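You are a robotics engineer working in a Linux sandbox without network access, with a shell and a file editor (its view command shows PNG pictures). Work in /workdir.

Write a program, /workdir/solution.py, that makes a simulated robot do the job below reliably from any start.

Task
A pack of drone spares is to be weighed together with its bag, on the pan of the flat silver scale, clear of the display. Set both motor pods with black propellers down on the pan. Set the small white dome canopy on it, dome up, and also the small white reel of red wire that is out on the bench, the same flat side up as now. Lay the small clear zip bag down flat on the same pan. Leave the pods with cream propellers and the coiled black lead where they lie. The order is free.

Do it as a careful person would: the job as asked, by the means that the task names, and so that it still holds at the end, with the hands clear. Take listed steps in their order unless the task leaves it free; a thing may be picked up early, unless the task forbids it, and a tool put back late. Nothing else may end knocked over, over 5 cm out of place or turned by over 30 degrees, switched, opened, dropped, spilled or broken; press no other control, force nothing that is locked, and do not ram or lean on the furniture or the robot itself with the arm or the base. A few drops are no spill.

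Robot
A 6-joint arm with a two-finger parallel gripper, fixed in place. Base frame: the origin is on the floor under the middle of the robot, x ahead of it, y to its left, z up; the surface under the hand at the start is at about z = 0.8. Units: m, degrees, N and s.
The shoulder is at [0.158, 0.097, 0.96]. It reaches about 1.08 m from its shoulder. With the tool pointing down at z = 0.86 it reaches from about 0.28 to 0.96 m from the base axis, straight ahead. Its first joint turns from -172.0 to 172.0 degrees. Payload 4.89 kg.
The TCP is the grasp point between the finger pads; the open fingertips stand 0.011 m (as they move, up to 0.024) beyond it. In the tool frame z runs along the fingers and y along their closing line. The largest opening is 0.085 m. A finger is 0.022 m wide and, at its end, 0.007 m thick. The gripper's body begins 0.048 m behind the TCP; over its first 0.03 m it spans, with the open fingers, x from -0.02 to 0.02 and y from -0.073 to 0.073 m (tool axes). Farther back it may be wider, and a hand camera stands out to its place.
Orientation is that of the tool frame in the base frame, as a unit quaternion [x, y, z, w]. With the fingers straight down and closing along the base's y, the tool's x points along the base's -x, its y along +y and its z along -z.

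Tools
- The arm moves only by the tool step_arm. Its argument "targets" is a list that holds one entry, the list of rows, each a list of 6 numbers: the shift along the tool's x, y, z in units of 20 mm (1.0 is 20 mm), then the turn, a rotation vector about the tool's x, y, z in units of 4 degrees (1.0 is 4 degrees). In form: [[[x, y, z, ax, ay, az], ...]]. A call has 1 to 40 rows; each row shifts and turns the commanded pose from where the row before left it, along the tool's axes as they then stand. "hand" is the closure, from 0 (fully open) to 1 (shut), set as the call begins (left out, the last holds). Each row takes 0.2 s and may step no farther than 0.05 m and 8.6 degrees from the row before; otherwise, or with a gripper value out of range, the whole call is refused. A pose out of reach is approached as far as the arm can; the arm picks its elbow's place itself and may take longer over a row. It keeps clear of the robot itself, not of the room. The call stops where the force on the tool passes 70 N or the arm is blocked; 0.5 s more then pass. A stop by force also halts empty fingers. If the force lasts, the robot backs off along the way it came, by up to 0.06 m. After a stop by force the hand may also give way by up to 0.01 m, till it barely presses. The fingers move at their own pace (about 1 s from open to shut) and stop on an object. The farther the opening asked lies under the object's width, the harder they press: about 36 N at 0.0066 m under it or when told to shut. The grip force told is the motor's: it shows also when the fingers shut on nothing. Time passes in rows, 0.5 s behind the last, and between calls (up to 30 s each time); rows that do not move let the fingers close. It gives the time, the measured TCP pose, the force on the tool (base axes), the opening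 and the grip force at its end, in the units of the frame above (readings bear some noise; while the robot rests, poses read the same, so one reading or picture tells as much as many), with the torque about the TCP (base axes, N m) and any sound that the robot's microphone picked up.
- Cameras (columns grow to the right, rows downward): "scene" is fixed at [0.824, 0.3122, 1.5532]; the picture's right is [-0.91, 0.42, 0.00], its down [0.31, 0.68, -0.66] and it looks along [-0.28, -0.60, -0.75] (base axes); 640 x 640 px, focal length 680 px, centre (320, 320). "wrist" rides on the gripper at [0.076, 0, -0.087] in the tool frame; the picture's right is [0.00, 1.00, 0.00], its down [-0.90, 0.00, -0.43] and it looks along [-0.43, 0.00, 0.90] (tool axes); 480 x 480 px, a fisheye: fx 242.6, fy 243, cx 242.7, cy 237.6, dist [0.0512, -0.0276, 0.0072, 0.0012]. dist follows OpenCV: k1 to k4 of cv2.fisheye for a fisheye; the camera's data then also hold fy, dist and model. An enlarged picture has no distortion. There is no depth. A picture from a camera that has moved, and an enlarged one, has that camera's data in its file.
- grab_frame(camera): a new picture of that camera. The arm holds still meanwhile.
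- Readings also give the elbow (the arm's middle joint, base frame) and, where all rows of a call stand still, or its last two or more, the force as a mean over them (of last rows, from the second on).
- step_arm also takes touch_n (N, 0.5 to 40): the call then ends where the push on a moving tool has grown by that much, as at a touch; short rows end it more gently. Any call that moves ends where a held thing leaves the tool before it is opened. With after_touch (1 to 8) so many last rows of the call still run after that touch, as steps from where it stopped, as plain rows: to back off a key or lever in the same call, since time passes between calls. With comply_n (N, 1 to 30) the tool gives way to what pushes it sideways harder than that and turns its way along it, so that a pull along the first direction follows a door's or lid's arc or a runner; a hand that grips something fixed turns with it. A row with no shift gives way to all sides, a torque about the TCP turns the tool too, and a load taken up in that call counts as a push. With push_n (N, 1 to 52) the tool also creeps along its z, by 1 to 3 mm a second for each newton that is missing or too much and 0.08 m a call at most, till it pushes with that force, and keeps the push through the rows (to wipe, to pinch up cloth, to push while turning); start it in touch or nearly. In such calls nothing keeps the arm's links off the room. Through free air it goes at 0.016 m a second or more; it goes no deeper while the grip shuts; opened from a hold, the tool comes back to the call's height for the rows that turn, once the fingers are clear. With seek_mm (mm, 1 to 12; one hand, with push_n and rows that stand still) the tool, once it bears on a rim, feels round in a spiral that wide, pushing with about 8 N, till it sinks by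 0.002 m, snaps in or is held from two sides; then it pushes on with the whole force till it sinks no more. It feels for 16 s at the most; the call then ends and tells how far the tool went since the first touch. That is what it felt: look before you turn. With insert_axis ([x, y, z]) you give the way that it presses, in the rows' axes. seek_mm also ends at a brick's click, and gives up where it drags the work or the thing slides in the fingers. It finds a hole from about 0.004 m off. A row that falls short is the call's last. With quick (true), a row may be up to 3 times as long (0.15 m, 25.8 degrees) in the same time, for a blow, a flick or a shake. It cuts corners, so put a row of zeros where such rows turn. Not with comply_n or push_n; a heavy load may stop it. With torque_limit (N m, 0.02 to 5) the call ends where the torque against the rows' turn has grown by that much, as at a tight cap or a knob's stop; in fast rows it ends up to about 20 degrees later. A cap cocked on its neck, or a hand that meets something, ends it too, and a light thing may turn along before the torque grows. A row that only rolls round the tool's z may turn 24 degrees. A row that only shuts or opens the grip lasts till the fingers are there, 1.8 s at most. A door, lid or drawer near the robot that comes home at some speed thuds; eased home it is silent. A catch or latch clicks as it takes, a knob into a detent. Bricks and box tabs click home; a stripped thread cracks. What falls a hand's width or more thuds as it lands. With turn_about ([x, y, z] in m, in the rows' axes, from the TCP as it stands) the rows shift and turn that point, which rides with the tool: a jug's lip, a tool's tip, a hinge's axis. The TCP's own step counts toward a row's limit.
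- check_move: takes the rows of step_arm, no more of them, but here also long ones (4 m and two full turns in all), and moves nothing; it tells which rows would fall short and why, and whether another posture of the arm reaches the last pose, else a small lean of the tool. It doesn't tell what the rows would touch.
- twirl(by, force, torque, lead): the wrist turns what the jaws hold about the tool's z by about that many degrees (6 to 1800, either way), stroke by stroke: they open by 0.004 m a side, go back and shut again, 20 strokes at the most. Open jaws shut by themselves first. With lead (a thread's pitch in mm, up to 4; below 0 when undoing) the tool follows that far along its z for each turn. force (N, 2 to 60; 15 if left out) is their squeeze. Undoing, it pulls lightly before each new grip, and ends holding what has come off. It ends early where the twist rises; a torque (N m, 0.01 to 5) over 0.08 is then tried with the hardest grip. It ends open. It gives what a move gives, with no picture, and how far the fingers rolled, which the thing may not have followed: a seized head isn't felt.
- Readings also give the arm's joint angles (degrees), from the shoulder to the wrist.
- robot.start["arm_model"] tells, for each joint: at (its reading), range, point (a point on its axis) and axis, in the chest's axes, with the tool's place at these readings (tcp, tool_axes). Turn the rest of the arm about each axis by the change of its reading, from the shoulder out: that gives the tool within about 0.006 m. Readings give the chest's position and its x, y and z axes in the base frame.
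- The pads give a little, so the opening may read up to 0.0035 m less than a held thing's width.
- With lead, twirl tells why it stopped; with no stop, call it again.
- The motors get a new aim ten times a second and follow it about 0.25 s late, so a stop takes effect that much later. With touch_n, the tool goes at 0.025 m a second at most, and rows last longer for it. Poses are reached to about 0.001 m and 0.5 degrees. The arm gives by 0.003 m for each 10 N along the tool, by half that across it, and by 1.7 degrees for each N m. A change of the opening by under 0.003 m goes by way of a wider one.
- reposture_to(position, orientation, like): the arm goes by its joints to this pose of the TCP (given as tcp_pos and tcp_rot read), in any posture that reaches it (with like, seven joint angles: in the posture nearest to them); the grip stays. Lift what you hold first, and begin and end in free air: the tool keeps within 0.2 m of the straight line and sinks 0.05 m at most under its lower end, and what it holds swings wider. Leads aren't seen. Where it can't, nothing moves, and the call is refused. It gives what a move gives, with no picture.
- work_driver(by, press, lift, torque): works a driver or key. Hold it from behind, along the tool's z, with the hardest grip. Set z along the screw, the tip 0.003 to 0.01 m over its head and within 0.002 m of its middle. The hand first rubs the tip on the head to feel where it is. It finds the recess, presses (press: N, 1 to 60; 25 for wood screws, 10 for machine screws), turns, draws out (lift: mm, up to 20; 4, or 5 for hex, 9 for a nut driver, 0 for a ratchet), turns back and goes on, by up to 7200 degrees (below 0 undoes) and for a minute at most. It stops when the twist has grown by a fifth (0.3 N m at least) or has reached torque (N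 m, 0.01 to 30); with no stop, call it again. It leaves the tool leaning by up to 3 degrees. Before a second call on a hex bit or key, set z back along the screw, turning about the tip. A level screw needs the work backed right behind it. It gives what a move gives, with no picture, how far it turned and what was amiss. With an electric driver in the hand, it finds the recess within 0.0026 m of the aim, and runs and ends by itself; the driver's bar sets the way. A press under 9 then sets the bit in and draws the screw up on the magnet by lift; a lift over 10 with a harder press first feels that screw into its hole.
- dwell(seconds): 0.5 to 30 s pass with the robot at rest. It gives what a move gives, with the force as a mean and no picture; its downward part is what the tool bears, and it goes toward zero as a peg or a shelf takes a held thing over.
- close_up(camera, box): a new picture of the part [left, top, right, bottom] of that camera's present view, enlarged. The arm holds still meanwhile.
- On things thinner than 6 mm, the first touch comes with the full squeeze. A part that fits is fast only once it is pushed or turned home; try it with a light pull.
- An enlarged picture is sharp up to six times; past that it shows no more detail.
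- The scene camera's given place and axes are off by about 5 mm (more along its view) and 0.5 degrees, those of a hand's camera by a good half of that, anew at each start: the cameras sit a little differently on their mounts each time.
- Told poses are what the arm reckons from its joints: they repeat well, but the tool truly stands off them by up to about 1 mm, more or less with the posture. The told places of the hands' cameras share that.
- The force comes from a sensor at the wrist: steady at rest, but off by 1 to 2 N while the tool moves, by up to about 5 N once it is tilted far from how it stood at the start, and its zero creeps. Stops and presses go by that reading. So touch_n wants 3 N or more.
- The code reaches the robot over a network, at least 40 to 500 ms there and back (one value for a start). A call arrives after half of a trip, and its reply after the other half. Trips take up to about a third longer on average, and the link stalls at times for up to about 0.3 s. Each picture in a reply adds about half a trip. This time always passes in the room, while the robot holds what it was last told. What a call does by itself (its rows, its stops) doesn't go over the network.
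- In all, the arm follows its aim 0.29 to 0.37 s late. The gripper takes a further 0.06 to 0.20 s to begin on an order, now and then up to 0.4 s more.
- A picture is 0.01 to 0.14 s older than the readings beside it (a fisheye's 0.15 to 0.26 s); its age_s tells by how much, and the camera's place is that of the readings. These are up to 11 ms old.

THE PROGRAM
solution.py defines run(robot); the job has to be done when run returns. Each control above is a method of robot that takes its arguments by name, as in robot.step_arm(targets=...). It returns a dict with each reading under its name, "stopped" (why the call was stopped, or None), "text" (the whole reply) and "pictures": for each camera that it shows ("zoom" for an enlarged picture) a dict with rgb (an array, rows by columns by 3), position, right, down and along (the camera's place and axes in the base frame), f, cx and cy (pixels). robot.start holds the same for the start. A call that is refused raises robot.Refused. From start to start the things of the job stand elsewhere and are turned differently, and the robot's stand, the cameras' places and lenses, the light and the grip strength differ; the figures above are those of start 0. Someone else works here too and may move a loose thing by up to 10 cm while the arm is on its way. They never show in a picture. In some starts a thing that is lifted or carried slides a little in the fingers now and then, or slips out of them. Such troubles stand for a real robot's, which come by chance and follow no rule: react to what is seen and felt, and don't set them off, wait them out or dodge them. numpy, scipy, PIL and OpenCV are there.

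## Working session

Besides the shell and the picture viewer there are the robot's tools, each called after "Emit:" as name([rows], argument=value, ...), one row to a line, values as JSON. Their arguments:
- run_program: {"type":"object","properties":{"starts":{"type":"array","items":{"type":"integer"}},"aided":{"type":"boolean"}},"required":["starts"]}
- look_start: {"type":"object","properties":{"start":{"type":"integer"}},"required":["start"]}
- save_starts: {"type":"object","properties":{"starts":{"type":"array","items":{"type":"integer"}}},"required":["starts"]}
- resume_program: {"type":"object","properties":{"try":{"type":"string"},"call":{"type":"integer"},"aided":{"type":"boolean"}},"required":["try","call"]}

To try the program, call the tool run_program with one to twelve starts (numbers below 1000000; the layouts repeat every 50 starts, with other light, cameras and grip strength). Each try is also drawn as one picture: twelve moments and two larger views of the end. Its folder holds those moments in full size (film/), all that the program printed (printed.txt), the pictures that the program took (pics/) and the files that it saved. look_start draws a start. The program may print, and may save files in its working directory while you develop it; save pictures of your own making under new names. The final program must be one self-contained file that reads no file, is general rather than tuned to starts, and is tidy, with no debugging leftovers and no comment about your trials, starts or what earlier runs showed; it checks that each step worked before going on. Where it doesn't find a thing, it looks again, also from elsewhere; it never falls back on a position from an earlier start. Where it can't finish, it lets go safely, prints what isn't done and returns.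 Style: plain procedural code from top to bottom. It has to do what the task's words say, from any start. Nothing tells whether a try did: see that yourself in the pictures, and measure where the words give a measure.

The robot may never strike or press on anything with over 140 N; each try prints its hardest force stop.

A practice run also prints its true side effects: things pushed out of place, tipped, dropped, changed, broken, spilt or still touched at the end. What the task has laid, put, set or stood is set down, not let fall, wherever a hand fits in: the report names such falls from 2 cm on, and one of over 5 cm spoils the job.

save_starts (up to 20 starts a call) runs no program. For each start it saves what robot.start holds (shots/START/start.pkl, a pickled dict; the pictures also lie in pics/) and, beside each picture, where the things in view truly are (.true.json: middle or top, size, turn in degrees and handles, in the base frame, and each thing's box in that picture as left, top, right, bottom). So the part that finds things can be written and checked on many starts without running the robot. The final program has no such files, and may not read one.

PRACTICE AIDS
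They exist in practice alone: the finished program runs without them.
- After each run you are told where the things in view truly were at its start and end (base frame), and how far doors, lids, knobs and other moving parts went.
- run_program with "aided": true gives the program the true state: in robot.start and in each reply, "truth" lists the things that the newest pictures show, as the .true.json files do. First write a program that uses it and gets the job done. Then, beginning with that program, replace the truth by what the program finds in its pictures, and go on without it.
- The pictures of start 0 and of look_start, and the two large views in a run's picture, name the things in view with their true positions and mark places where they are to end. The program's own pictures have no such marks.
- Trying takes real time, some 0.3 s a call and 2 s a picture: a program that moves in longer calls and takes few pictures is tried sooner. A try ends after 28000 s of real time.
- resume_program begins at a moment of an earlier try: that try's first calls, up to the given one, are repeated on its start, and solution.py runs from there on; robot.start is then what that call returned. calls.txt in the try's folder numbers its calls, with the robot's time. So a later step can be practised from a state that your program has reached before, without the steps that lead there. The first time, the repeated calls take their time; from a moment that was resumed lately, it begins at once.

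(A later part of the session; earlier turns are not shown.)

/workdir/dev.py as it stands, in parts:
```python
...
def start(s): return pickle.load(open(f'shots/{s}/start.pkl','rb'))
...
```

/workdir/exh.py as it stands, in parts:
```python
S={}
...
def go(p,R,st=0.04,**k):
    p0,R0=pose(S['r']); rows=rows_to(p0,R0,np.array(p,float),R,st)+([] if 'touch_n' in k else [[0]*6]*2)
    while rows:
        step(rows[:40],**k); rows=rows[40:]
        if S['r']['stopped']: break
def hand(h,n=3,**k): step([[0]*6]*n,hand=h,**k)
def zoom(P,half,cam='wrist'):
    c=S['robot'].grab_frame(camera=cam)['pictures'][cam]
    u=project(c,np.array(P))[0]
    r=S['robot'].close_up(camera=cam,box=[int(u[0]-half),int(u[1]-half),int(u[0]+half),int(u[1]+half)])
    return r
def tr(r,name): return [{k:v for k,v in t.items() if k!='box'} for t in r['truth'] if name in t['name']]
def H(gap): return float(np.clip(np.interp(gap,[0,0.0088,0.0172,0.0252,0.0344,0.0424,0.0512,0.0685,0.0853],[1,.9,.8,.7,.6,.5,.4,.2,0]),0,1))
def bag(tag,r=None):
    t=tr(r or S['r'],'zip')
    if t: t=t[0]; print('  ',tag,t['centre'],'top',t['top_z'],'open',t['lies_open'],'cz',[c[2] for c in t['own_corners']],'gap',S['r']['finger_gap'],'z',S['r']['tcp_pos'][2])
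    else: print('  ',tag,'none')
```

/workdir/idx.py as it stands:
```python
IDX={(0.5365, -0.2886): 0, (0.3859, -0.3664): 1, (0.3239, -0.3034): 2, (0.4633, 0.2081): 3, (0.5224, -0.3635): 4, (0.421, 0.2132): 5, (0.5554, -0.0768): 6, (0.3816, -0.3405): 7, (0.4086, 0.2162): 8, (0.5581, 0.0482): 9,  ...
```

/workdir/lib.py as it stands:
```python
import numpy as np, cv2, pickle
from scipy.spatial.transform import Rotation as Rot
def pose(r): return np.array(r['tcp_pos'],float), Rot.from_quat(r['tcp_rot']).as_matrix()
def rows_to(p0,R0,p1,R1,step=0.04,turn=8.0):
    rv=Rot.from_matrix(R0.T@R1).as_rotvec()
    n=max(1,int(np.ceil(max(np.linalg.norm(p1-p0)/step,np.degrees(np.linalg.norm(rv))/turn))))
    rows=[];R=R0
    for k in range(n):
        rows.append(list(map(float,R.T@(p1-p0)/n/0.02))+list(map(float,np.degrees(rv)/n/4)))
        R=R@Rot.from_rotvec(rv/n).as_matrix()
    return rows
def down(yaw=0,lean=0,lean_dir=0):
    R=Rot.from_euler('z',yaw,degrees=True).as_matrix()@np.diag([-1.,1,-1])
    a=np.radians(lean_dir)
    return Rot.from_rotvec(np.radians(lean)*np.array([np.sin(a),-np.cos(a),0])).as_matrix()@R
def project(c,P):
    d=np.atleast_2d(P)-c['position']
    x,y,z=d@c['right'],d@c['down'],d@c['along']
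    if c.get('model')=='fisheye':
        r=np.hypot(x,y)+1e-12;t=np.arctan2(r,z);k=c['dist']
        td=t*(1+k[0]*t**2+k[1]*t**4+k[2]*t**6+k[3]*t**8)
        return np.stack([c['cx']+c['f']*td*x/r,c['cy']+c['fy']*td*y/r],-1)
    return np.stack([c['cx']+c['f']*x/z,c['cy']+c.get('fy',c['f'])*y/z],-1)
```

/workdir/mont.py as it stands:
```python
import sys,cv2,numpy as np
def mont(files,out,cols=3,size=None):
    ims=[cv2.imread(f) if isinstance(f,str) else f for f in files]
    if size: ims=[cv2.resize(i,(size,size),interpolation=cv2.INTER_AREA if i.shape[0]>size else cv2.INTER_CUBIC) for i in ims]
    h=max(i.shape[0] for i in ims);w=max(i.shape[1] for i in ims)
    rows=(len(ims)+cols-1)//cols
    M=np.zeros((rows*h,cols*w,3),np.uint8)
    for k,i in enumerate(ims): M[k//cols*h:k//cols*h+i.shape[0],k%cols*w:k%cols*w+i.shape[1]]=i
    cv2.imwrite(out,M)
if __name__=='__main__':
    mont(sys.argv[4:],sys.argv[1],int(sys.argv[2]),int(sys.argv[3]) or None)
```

Emit:
run_program(starts=[0,1,2,3,4,5], aided=true)

```text
start 0: the program ran to its end; ended at 27 s after 18 calls; force stops 0; side effects: none; picture: runs/005_start0/film.png
truly, at the start (base frame, m): black anticlockwise motor pod middle [0.842, -0.026, 0.818], turned 178.0 degrees; bench scale pan top [0.578, -0.2, 0.818], turned -90.0 degrees; black anticlockwise motor pod middle [0.789, 0.016, 0.821], turned 87.0 degrees; drone canopy middle [0.818, -0.089, 0.809], turned -90.0 degrees; wire reel middle [0.551, -0.471, 0.811], turned 58.0 degrees; zip bag middle [0.567, -0.016, 0.804], its own corners [[0.522, 0.017, 0.805], [0.516, -0.041, 0.806], [0.61, -0.05, 0.804], [0.615, 0.008, 0.805]], 100% lying open; bench scale tare button middle [0.474, -0.255, 0.819], slid to -0.0 (shut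 0.0, open 0.002); bench scale middle [0.56, -0.2, 0.809], turned -90.0 degrees; arm card middle [0.732, -0.174, 0.801], turned -88.0 degrees; throttle dial middle [0.8, -0.37, 0.852], turned to 0.0 degrees (shut 0.0, open 120.0); flight cell middle [0.718, -0.496, 0.804], turned -7.0 degrees; thrust stand middle [0.83, -0.33, 0.846], turned -90.0 degrees; micro plug middle [0.678, -0.044, 0.802], turned -93.0 degrees; thrust stand switch middle [0.866, -0.282, 0.841], turned to 0.0 degrees (shut 0.0, open 24.0); charging lead middle [0.707, -0.03, 0.801]; flight cell middle [0.71, -0.552, 0.804], turned 6.0 degrees
truly, at the end (base frame, m): black anticlockwise motor pod middle [0.842, -0.026, 0.818], turned 178.0 degrees; bench scale pan top [0.578, -0.2, 0.818], turned -90.0 degrees; black anticlockwise motor pod middle [0.789, 0.016, 0.821], turned 87.0 degrees; drone canopy middle [0.818, -0.089, 0.809], turned -90.0 degrees; wire reel middle [0.551, -0.471, 0.811], turned 58.0 degrees; zip bag middle [0.58, -0.201, 0.828], its own corners [[0.553, -0.167, 0.85], [0.546, -0.225, 0.853], [0.616, -0.237, 0.827], [0.624, -0.179, 0.832]], 77% lying open; bench scale middle [0.56, -0.2, 0.809], turned -90.0 degrees; bench scale tare button middle [0.474, -0.255, 0.819], slid to -0.0 (shut 0.0, open 0.002); arm card middle [0.732, -0.174, 0.801], turned -88.0 degrees; micro plug middle [0.678, -0.044, 0.802], turned -93.0 degrees; charging lead middle [0.707, -0.03, 0.801]; USB plug middle [0.718, -0.026, 0.803], turned -124.0 degrees; white clockwise motor pod middle [0.778, -0.048, 0.816], turned -63.0 degrees; throttle dial middle [0.8, -0.37, 0.852], turned to 0.0 degrees (shut 0.0, open 120.0); propeller middle [0.786, -0.027, 0.821], turned to 0.0 degrees (shut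 0.0, open 360.0); thrust stand middle [0.83, -0.33, 0.846], turned -90.0 degrees
truly, parts that move: bench scale tare button slides from 0 (shut) to 2 (open) mm: -0 at the start, -0 to -0 on the way, -0 at the end; throttle dial turns from 0 (shut) to 120 (open) degrees: 0 at the start, 0 to 0 on the way, 0 at the end; thrust stand switch turns from 0 (shut) to 24 (open) degrees: 0 at the start, 0 to 0 on the way, 0 at the end; propeller turns from 0 (shut) to 360 (open) degrees: 0 at the start, 0 to 0 on the way, 0 at the end; guide cover turns from 0 (shut) to 178 (open) degrees: -0 at the start, -0 to -0 on the way, -0 at the end
variant 0.012 85 0 0 5 0.014
   touch [0.567, -0.016, 0.802] top 0.807 open 1.0 cz [0.803, 0.806, 0.804, 0.804] gap 0.012 z 0.8252
   pinch [0.57, -0.017, 0.808] top 0.83 open 0.74 cz [0.827, 0.83, 0.81, 0.821] gap 0.0013 z 0.8249
   pinch [0.57, -0.017, 0.808] top 0.83 open 0.74 cz [0.827, 0.83, 0.811, 0.821] gap 0.0013 z 0.8249
   lift [0.568, -0.016, 0.853] top 0.873 open 0.81 cz [0.872, 0.873, 0.853, 0.857] gap 0.0013 z 0.8736
   lift [0.568, -0.016, 0.852] top 0.873 open 0.82 cz [0.87, 0.873, 0.853, 0.857] gap 0.0013 z 0.8736
   put [0.58, -0.201, 0.827] top 0.848 open 0.68 cz [0.847, 0.848, 0.833, 0.847] gap 0.0013 z 0.8429
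   open [0.582, -0.201, 0.825] top 0.846 open 0.79 cz [0.844, 0.846, 0.832, 0.839] gap 0.0132 z 0.8429
   open [0.582, -0.201, 0.825] top 0.846 open 0.79 cz [0.843, 0.846, 0.833, 0.838] gap 0.0132 z 0.8429
   end [0.58, -0.201, 0.828] top 0.853 open 0.77 cz [0.85, 0.853, 0.827, 0.832] gap 0.0132 z 0.95

start 1: the program ran to its end; ended at 39 s after 18 calls; force stops 0; side effects: none; picture: runs/005_start1/film.png
truly, at the start (base frame, m): black anticlockwise motor pod middle [0.942, -0.076, 0.818], turned 178.0 degrees; bench scale pan top [0.678, -0.25, 0.818], turned -90.0 degrees; black anticlockwise motor pod middle [0.889, -0.034, 0.821], turned 87.0 degrees; drone canopy middle [0.918, -0.139, 0.809], turned -90.0 degrees; wire reel middle [0.612, -0.392, 0.811], turned -9.0 degrees; zip bag middle [0.667, -0.066, 0.804], its own corners [[0.622, -0.033, 0.805], [0.616, -0.091, 0.806], [0.71, -0.1, 0.804], [0.715, -0.042, 0.805]], 100% lying open; bench scale tare button middle [0.574, -0.305, 0.819], slid to -0.0 (shut 0.0, open 0.002); bench scale middle [0.66, -0.25, 0.809], turned -90.0 degrees
truly, at the end (base frame, m): black anticlockwise motor pod middle [0.942, -0.076, 0.818], turned 178.0 degrees; bench scale pan top [0.678, -0.25, 0.818], turned -90.0 degrees; black anticlockwise motor pod middle [0.889, -0.034, 0.821], turned 87.0 degrees; drone canopy middle [0.918, -0.139, 0.809], turned -90.0 degrees; wire reel middle [0.612, -0.392, 0.811], turned -9.0 degrees; zip bag middle [0.667, -0.066, 0.804], its own corners [[0.622, -0.033, 0.805], [0.616, -0.091, 0.806], [0.71, -0.1, 0.804], [0.715, -0.042, 0.805]], 100% lying open; bench scale middle [0.66, -0.25, 0.809], turned -90.0 degrees; bench scale tare button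 middle [0.574, -0.305, 0.819], slid to -0.0 (shut 0.0, open 0.002); arm card middle [0.832, -0.224, 0.801], turned -88.0 degrees; charging lead middle [0.807, -0.08, 0.801]; USB plug middle [0.818, -0.076, 0.803], turned -124.0 degrees; white clockwise motor pod middle [0.878, -0.098, 0.816], turned -63.0 degrees; throttle dial middle [0.9, -0.42, 0.852], turned to 0.0 degrees (shut 0.0, open 120.0); propeller middle [0.886, -0.077, 0.821], turned to 0.0 degrees (shut 0.0, open 360.0); thrust stand middle [0.93, -0.38, 0.846], turned -90.0 degrees; thrust stand switch middle [0.966, -0.332, 0.841], turned to 0.0 degrees (shut 0.0, open 24.0)
truly, parts that move: bench scale tare button slides from 0 (shut) to 2 (open) mm: -0 at the start, -0 to -0 on the way, -0 at the end; guide cover turns from 0 (shut) to 178 (open) degrees: -0 at the start, -0 to -0 on the way, -0 at the end; propeller turns from 0 (shut) to 360 (open) degrees: 1.3 at the start, 0 to 1.3 on the way, 0 at the end; throttle dial turns from 0 (shut) to 120 (open) degrees: 0 at the start, 0 to 0 on the way, 0 at the end; thrust stand switch turns from 0 (shut) to 24 (open) degrees: 0 at the start, 0 to 0 on the way, 0 at the end
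variant 0.008 85 0 0 5 0.01
   touch [0.667, -0.066, 0.802] top 0.807 open 1.0 cz [0.803, 0.805, 0.804, 0.805] gap 0.0084 z 0.8256
   pinch [0.667, -0.066, 0.802] top 0.808 open 1.0 cz [0.806, 0.807, 0.803, 0.805] gap 0.0 z 0.8251
   pinch [0.667, -0.066, 0.802] top 0.808 open 1.0 cz [0.806, 0.807, 0.803, 0.805] gap 0.0 z 0.8251
   lift [0.667, -0.066, 0.804] top 0.808 open 1.0 cz [0.805, 0.806, 0.804, 0.805] gap 0.0 z 0.8733
   lift [0.667, -0.066, 0.804] top 0.808 open 1.0 cz [0.805, 0.806, 0.804, 0.805] gap 0.0 z 0.8733
   put [0.667, -0.066, 0.804] top 0.808 open 1.0 cz [0.805, 0.806, 0.804, 0.805] gap 0.0 z 0.8419
   open [0.667, -0.066, 0.804] top 0.808 open 1.0 cz [0.805, 0.806, 0.804, 0.805] gap 0.0095 z 0.8422
   open [0.667, -0.066, 0.804] top 0.808 open 1.0 cz [0.805, 0.806, 0.804, 0.805] gap 0.0095 z 0.8422
   end [0.667, -0.066, 0.804] top 0.808 open 1.0 cz [0.805, 0.806, 0.804, 0.805] gap 0.0101 z 0.9501

start 2: the program ran to its end; ended at 29 s after 18 calls; force stops 0; side effects: none; picture: runs/005_start2/film.png
truly, at the start (base frame, m): black anticlockwise motor pod middle [0.892, -0.126, 0.818], turned 178.0 degrees; bench scale pan top [0.628, -0.3, 0.818], turned -90.0 degrees; black anticlockwise motor pod middle [0.839, -0.084, 0.821], turned 87.0 degrees; drone canopy middle [0.868, -0.189, 0.809], turned -90.0 degrees; wire reel middle [0.566, -0.557, 0.811], turned 162.0 degrees; zip bag middle [0.616, -0.116, 0.804], its own corners [[0.572, -0.083, 0.805], [0.566, -0.141, 0.806], [0.66, -0.15, 0.804], [0.665, -0.092, 0.805]], 100% lying open; bench scale tare button middle [0.524, -0.355, 0.819], slid to -0.0 (shut 0.0, open 0.002); bench scale middle [0.61, -0.3, 0.809], turned -90.0 degrees
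truly, at the end (base frame, m): black anticlockwise motor pod middle [0.892, -0.126, 0.818], turned 178.0 degrees; bench scale pan top [0.628, -0.3, 0.818], turned -90.0 degrees; black anticlockwise motor pod middle [0.839, -0.084, 0.821], turned 87.0 degrees; drone canopy middle [0.868, -0.189, 0.809], turned -90.0 degrees; wire reel middle [0.566, -0.557, 0.811], turned 162.0 degrees; zip bag middle [0.627, -0.301, 0.826], its own corners [[0.597, -0.266, 0.841], [0.589, -0.323, 0.847], [0.662, -0.334, 0.823], [0.668, -0.288, 0.837]], 72% lying open; bench scale middle [0.61, -0.3, 0.809], turned -90.0 degrees; bench scale tare button middle [0.524, -0.355, 0.819], slid to -0.0 (shut 0.0, open 0.002); arm card middle [0.781, -0.275, 0.801], turned -88.0 degrees; micro plug middle [0.728, -0.144, 0.802], turned -93.0 degrees; charging lead middle [0.757, -0.13, 0.801]; USB plug middle [0.768, -0.126, 0.803], turned -124.0 degrees; white clockwise motor pod middle [0.828, -0.148, 0.816], turned -63.0 degrees; throttle dial middle [0.85, -0.47, 0.852], turned to 0.0 degrees (shut 0.0, open 120.0); propeller middle [0.836, -0.127, 0.821], turned to 0.0 degrees (shut 0.0, open 360.0); thrust stand middle [0.88, -0.43, 0.846], turned -90.0 degrees
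truly, parts that move: bench scale tare button slides from 0 (shut) to 2 (open) mm: -0 at the start, -0 to -0 on the way, -0 at the end; propeller turns from 0 (shut) to 360 (open) degrees: 0 at the start, 0 to 0 on the way, 0 at the end; guide cover turns from 0 (shut) to 178 (open) degrees: -0 at the start, -0 to -0 on the way, -0 at the end; throttle dial turns from 0 (shut) to 120 (open) degrees: 0 at the start, 0 to 0 on the way, 0 at the end
variant 0.02 85 0 0 5 0.024
   touch [0.616, -0.117, 0.801] top 0.807 open 1.0 cz [0.803, 0.804, 0.803, 0.804] gap 0.02 z 0.8252
   pinch [0.618, -0.117, 0.807] top 0.831 open 0.56 cz [0.827, 0.831, 0.814, 0.822] gap 0.0016 z 0.825
   pinch [0.618, -0.117, 0.807] top 0.831 open 0.55 cz [0.827, 0.831, 0.814, 0.822] gap 0.0016 z 0.825
   lift [0.617, -0.116, 0.852] top 0.876 open 0.59 cz [0.871, 0.876, 0.854, 0.866] gap 0.0016 z 0.8732
   lift [0.617, -0.116, 0.852] top 0.875 open 0.6 cz [0.87, 0.875, 0.855, 0.867] gap 0.0016 z 0.8732
   put [0.63, -0.301, 0.825] top 0.849 open 0.54 cz [0.846, 0.849, 0.835, 0.843] gap 0.0016 z 0.8433
   open [0.628, -0.301, 0.823] top 0.841 open 0.73 cz [0.84, 0.841, 0.824, 0.833] gap 0.0244 z 0.843
   open [0.628, -0.301, 0.823] top 0.841 open 0.73 cz [0.84, 0.841, 0.824, 0.833] gap 0.0244 z 0.843
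   end [0.627, -0.301, 0.826] top 0.847 open 0.72 cz [0.841, 0.847, 0.823, 0.837] gap 0.0244 z 0.9502

start 3: the program ran to its end; ended at 27 s after 18 calls; force stops 0; side effects: none; picture: runs/005_start3/film.png
truly, at the start (base frame, m): black anticlockwise motor pod middle [0.842, -0.026, 0.818], turned 178.0 degrees; bench scale pan top [0.578, -0.2, 0.818], turned -90.0 degrees; black anticlockwise motor pod middle [0.789, 0.016, 0.821], turned 87.0 degrees; drone canopy middle [0.818, -0.089, 0.809], turned -90.0 degrees; wire reel middle [0.577, -0.555, 0.811], turned -29.0 degrees; zip bag middle [0.567, -0.016, 0.804], its own corners [[0.522, 0.017, 0.805], [0.516, -0.041, 0.806], [0.61, -0.05, 0.804], [0.615, 0.008, 0.805]], 100% lying open; arm card middle [0.697, 0.084, 0.804], turned 177.0 degrees; flight hub middle [0.75, 0.3, 0.809], turned -90.0 degrees; guide cover middle [0.76, 0.091, 0.803], turned to -0.0 degrees (shut 0.0, open 178.0); build guide middle [0.76, 0.091, 0.802], turned -86.0 degrees
truly, at the end (base frame, m): black anticlockwise motor pod middle [0.842, -0.026, 0.818], turned 178.0 degrees; bench scale pan top [0.578, -0.2, 0.818], turned -90.0 degrees; drone canopy middle [0.818, -0.089, 0.809], turned -90.0 degrees; wire reel middle [0.577, -0.555, 0.811], turned -29.0 degrees; zip bag middle [0.569, -0.017, 0.804], its own corners [[0.524, 0.017, 0.805], [0.519, -0.041, 0.806], [0.613, -0.05, 0.804], [0.618, 0.008, 0.804]], 100% lying open; bench scale middle [0.56, -0.2, 0.809], turned -90.0 degrees; arm card middle [0.732, -0.174, 0.801], turned -88.0 degrees; bench scale tare button middle [0.474, -0.255, 0.819], slid to -0.0 (shut 0.0, open 0.002); throttle dial middle [0.8, -0.37, 0.852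], turned to 0.0 degrees (shut 0.0, open 120.0); white clockwise motor pod middle [0.778, -0.048, 0.816], turned -63.0 degrees; thrust stand middle [0.83, -0.33, 0.846], turned -90.0 degrees; thrust stand switch middle [0.866, -0.282, 0.841], turned to 0.0 degrees (shut 0.0, open 24.0); teaspoon middle [0.87, -0.165, 0.807], turned -28.0 degrees; propeller middle [0.849, -0.044, 0.805], turned to 0.0 degrees (shut 0.0, open 360.0); arm card middle [0.697, 0.084, 0.804], turned 177.0 degrees; flight cell middle [0.718, -0.496, 0.804], turned -7.0 degrees
truly, parts that move: guide cover turns from 0 (shut) to 178 (open) degrees: -0 at the start, -0 to -0 on the way, -0 at the end; propeller turns from 0 (shut) to 360 (open) degrees: 1.3 at the start, 0 to 1.3 on the way, 0 at the end; bench scale tare button slides from 0 (shut) to 2 (open) mm: -0 at the start, -0 to -0 on the way, -0 at the end; throttle dial turns from 0 (shut) to 120 (open) degrees: 0 at the start, 0 to 0 on the way, 0 at the end; thrust stand switch turns from 0 (shut) to 24 (open) degrees: 0 at the start, 0 to 0 on the way, 0 at the end
variant 0.014 85 0.045 0 4 0.014
   touch [0.567, -0.016, 0.803] top 0.809 open 1.0 cz [0.806, 0.807, 0.802, 0.803] gap 0.0141 z 0.8253
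   pinch [0.57, -0.017, 0.804] top 0.812 open 1.0 cz [0.809, 0.811, 0.801, 0.801] gap 0.0 z 0.8248
   pinch [0.57, -0.017, 0.804] top 0.812 open 1.0 cz [0.809, 0.811, 0.801, 0.801] gap 0.0 z 0.8248
   lift [0.569, -0.017, 0.804] top 0.808 open 1.0 cz [0.805, 0.806, 0.804, 0.804] gap 0.0 z 0.8737
   lift [0.569, -0.017, 0.804] top 0.808 open 1.0 cz [0.805, 0.806, 0.804, 0.804] gap 0.0 z 0.8737
   put [0.569, -0.017, 0.804] top 0.808 open 1.0 cz [0.805, 0.806, 0.804, 0.804] gap 0.0 z 0.8419
   open [0.569, -0.017, 0.804] top 0.808 open 1.0 cz [0.805, 0.806, 0.804, 0.804] gap 0.0141 z 0.8421
   open [0.569, -0.017, 0.804] top 0.808 open 1.0 cz [0.805, 0.806, 0.804, 0.804] gap 0.0141 z 0.8421
   end [0.569, -0.017, 0.804] top 0.808 open 1.0 cz [0.805, 0.806, 0.804, 0.804] gap 0.0141 z 0.9497

start 4: the program ran to its end; ended at 30 s after 18 calls; force stops 0; side effects: none; picture: runs/005_start4/film.png
truly, at the start (base frame, m): black anticlockwise motor pod middle [0.942, -0.076, 0.818], turned 178.0 degrees; bench scale pan top [0.678, -0.25, 0.818], turned -90.0 degrees; black anticlockwise motor pod middle [0.889, -0.034, 0.821], turned 87.0 degrees; drone canopy middle [1.02, -0.04, 0.809], turned 95.0 degrees; wire reel middle [0.681, -0.388, 0.811], turned -163.0 degrees; zip bag middle [0.666, -0.067, 0.804], its own corners [[0.622, -0.033, 0.805], [0.616, -0.091, 0.806], [0.71, -0.1, 0.804], [0.715, -0.042, 0.805]], 100% lying open; bench scale tare button middle [0.574, -0.305, 0.819], slid to -0.0 (shut 0.0, open 0.002); bench scale middle [0.66, -0.25, 0.809], turned -90.0 degrees
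truly, at the end (base frame, m): black anticlockwise motor pod middle [0.942, -0.076, 0.818], turned 178.0 degrees; bench scale pan top [0.678, -0.25, 0.818], turned -90.0 degrees; black anticlockwise motor pod middle [0.889, -0.034, 0.821], turned 87.0 degrees; drone canopy middle [1.02, -0.04, 0.809], turned 95.0 degrees; wire reel middle [0.681, -0.388, 0.811], turned -163.0 degrees; zip bag middle [0.679, -0.249, 0.824], its own corners [[0.643, -0.217, 0.835], [0.638, -0.274, 0.839], [0.72, -0.278, 0.834], [0.721, -0.227, 0.841]], 84% lying open; bench scale middle [0.66, -0.25, 0.809], turned -90.0 degrees; bench scale tare button middle [0.574, -0.305, 0.819], slid to -0.0 (shut 0.0, open 0.002); arm card middle [0.831, -0.225, 0.801], turned -88.0 degrees; micro plug middle [0.778, -0.094, 0.802], turned -93.0 degrees; charging lead middle [0.807, -0.08, 0.801]; USB plug middle [0.818, -0.076, 0.803], turned -124.0 degrees; white clockwise motor pod middle [0.878, -0.098, 0.816], turned -63.0 degrees; throttle dial middle [0.9, -0.42, 0.852], turned to 0.0 degrees (shut 0.0, open 120.0); propeller middle [0.886, -0.077, 0.821], turned to 0.0 degrees (shut 0.0, open 360.0); thrust stand middle [0.93, -0.38, 0.846], turned -90.0 degrees
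truly, parts that move: bench scale tare button slides from 0 (shut) to 2 (open) mm: -0 at the start, -0 to -0 on the way, -0 at the end; propeller turns from 0 (shut) to 360 (open) degrees: 0 at the start, 0 to 0 on the way, 0 at the end; guide cover turns from 0 (shut) to 178 (open) degrees: -0 at the start, -0 to -0 on the way, -0 at the end; throttle dial turns from 0 (shut) to 120 (open) degrees: 0 at the start, 0 to 0 on the way, 0 at the end
variant 0.012 -5 0 0 5 0.014
   touch [0.667, -0.067, 0.802] top 0.807 open 1.0 cz [0.803, 0.805, 0.804, 0.805] gap 0.012 z 0.825
   pinch [0.667, -0.067, 0.805] top 0.824 open 0.76 cz [0.817, 0.819, 0.818, 0.824] gap 0.0016 z 0.8247
   pinch [0.667, -0.067, 0.805] top 0.824 open 0.76 cz [0.817, 0.819, 0.818, 0.824] gap 0.0016 z 0.8247
   lift [0.666, -0.067, 0.848] top 0.867 open 0.83 cz [0.855, 0.855, 0.86, 0.867] gap 0.0012 z 0.8723
   lift [0.666, -0.067, 0.848] top 0.868 open 0.83 cz [0.855, 0.854, 0.859, 0.868] gap 0.0012 z 0.8723
   put [0.679, -0.25, 0.824] top 0.846 open 0.74 cz [0.835, 0.837, 0.835, 0.846] gap 0.0016 z 0.8431
   open [0.68, -0.249, 0.823] top 0.84 open 0.83 cz [0.837, 0.839, 0.835, 0.84] gap 0.0132 z 0.8429
   open [0.68, -0.249, 0.823] top 0.84 open 0.83 cz [0.837, 0.839, 0.835, 0.84] gap 0.0132 z 0.8429
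   end [0.679, -0.249, 0.824] top 0.841 open 0.84 cz [0.835, 0.839, 0.834, 0.841] gap 0.0136 z 0.9494

start 5: the program ran to its end; ended at 31 s after 18 calls; force stops 0; side effects: none; picture: runs/005_start5/film.png
truly, at the start (base frame, m): black anticlockwise motor pod middle [0.892, -0.076, 0.818], turned 178.0 degrees; bench scale pan top [0.628, -0.25, 0.818], turned -90.0 degrees; black anticlockwise motor pod middle [0.839, -0.034, 0.821], turned 87.0 degrees; drone canopy middle [0.868, -0.139, 0.809], turned -90.0 degrees; wire reel middle [0.505, -0.507, 0.811], turned 0.0 degrees; zip bag middle [0.617, -0.066, 0.804], its own corners [[0.572, -0.033, 0.805], [0.566, -0.091, 0.806], [0.66, -0.1, 0.804], [0.665, -0.042, 0.805]], 100% lying open; arm card middle [0.747, 0.034, 0.804], turned 177.0 degrees
truly, at the end (base frame, m): black anticlockwise motor pod middle [0.892, -0.076, 0.818], turned 178.0 degrees; bench scale pan top [0.628, -0.25, 0.818], turned -90.0 degrees; black anticlockwise motor pod middle [0.839, -0.034, 0.821], turned 87.0 degrees; drone canopy middle [0.868, -0.139, 0.809], turned -90.0 degrees; wire reel middle [0.505, -0.507, 0.811], turned 0.0 degrees; zip bag middle [0.614, -0.25, 0.826], its own corners [[0.626, -0.219, 0.844], [0.598, -0.245, 0.85], [0.613, -0.289, 0.837], [0.642, -0.271, 0.838]], 55% lying open; bench scale middle [0.61, -0.25, 0.809], turned -90.0 degrees; bench scale tare button middle [0.524, -0.305, 0.819], slid to -0.0 (shut 0.0, open 0.002); arm card middle [0.782, -0.224, 0.801], turned -88.0 degrees; charging lead middle [0.757, -0.08, 0.801]; USB plug middle [0.768, -0.076, 0.803], turned -124.0 degrees; white clockwise motor pod middle [0.828, -0.098, 0.816], turned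 -63.0 degrees; throttle dial middle [0.85, -0.42, 0.852], turned to 0.0 degrees (shut 0.0, open 120.0); thrust stand middle [0.88, -0.38, 0.846], turned -90.0 degrees; thrust stand switch middle [0.916, -0.332, 0.841], turned to 0.0 degrees (shut 0.0, open 24.0); arm card middle [0.747, 0.034, 0.804], turned 177.0 degrees
truly, parts that move: guide cover turns from 0 (shut) to 178 (open) degrees: -0 at the start, -0 to -0 on the way, -0 at the end; propeller turns from 0 (shut) to 360 (open) degrees: 1.3 at the start, 1.3 to 1.3 on the way, 1.3 at the end; bench scale tare button slides from 0 (shut) to 2 (open) mm: -0 at the start, -0 to -0 on the way, -0 at the end; throttle dial turns from 0 (shut) to 120 (open) degrees: 0 at the start, 0 to 0 on the way, 0 at the end; thrust stand switch turns from 0 (shut) to 24 (open) degrees: 0 at the start, 0 to 0 on the way, 0 at the end
variant 0.034 85 0 0 3 0.04
   touch [0.616, -0.066, 0.801] top 0.807 open 1.0 cz [0.803, 0.804, 0.803, 0.804] gap 0.0333 z 0.8243
   pinch [0.618, -0.067, 0.806] top 0.829 open 0.49 cz [0.822, 0.829, 0.814, 0.821] gap 0.0015 z 0.8252
   pinch [0.618, -0.067, 0.806] top 0.829 open 0.49 cz [0.822, 0.829, 0.814, 0.821] gap 0.0015 z 0.8252
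   lift [0.618, -0.067, 0.852] top 0.877 open 0.48 cz [0.869, 0.877, 0.859, 0.861] gap 0.0015 z 0.8734
   lift [0.618, -0.067, 0.852] top 0.877 open 0.47 cz [0.869, 0.877, 0.858, 0.863] gap 0.0015 z 0.8734
   put [0.628, -0.25, 0.824] top 0.847 open 0.48 cz [0.84, 0.847, 0.834, 0.84] gap 0.0015 z 0.8433
   open [0.614, -0.249, 0.824] top 0.847 open 0.57 cz [0.841, 0.847, 0.834, 0.832] gap 0.0408 z 0.8414
   open [0.614, -0.249, 0.824] top 0.847 open 0.57 cz [0.841, 0.847, 0.834, 0.832] gap 0.0408 z 0.8414
   end [0.614, -0.25, 0.826] top 0.85 open 0.55 cz [0.844, 0.85, 0.837, 0.838] gap 0.0405 z 0.9502
```

```bash
cd /workdir; python3 mont.py v/a.png 4 400 runs/005_start{0,4}/pics/*zoom.png
```

```text
(no output)
```

View /workdir/v/a.png

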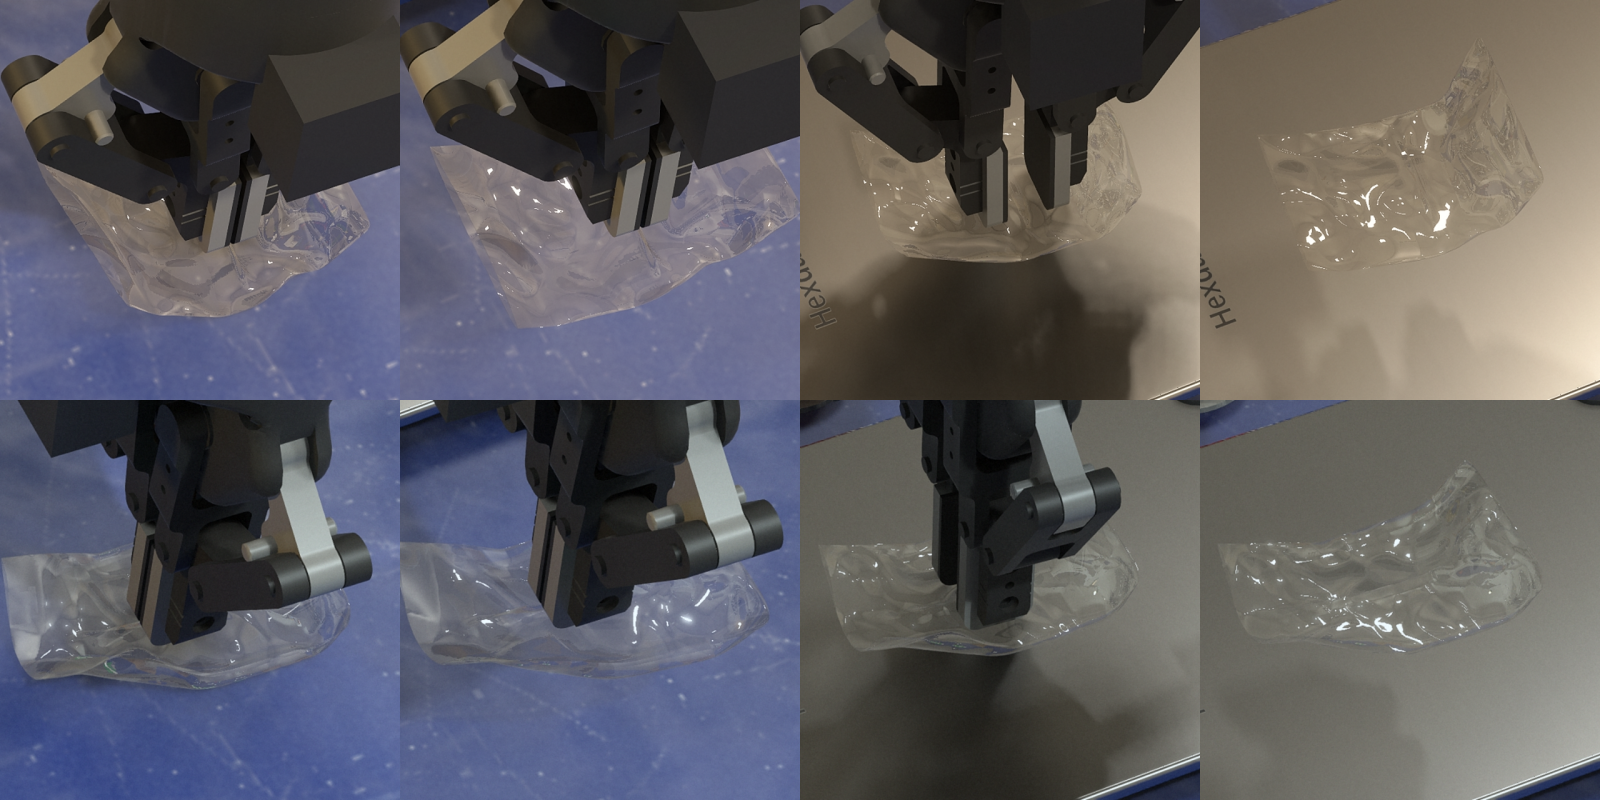

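```bash
cd /workdir; cat > ex3.py <<'E'
def tip(g): return float(np.interp(g,[0,0.017,0.034,0.051,0.0685,0.0853],[0.0243,0.0243,0.023,0.0205,0.0165,0.0106]))
def run(robot):
    S['robot']=robot;S['r']=robot.start
    s=IDX[tuple(robot.start['tcp_pos'][:2])]
    b=np.array(tr(S['r'],'zip')[0]['centre']);pan=np.array(tr(S['r'],'scale pan')[0]['top'])
    ax=np.array([np.cos(np.radians(-5.5)),np.sin(np.radians(-5.5)),0]); ay=np.array([-ax[1],ax[0],0])
    if s==0:
        R=down(-5.5)
        for g in [0.055,0.052,0.048,0.044,0.040]:
            b=np.array(tr(S['r'],'zip')[0]['centre']); print('bow',g)
            go([b[0],b[1],0.86],R,hand=H(0.07)); go([b[0],b[1],0.8005+tip(g)],R,0.01)
            hand(H(g),5); bag('bow')
            go([b[0],b[1],0.86],R,0.01); bag('lift',zoom([b[0],b[1],0.83],45,'scene'))
            go([b[0],b[1],0.801+tip(g)],R,0.01); hand(H(0.07),5); go([b[0],b[1],0.86],R,0.01); bag('end')
        return
    gap,yaw,du,dv,push={3:(0.016,40,0.035,0.018,4),8:(0.016,85,0.034,0,4),22:(0.014,-5,0.043,0,4)}[s]
    print('variant',gap,yaw,du,dv,push)
    if s==3: yaw=-50
    g=b+du*ax+dv*ay
    R=down(yaw)
    go([g[0],g[1],0.9],R,hand=H(gap)); go([g[0],g[1],0.835],R)
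    go([g[0],g[1],0.81],R,0.002,touch_n=3); bag('touch')
    hand(1.0,6,push_n=push); bag('pinch')
    go([g[0],g[1],0.875],R,0.01)
    bag('lift',zoom([b[0],b[1],0.85],45,'scene'))
    q=pan+du*ax+dv*ay
    go([q[0],q[1],0.875],R,0.02)
    go([q[0],q[1],0.83],R,0.003,touch_n=3); bag('put')
    hand(H(gap+0.004),6,push_n=push); bag('open')
    go([q[0],q[1],0.86],R,0.005); go([q[0],q[1],0.95],R)
    bag('end',zoom(pan,45,'scene'))
E
cat lib.py idx.py exh.py ex3.py > solution.py
```

```text
(no output)
```

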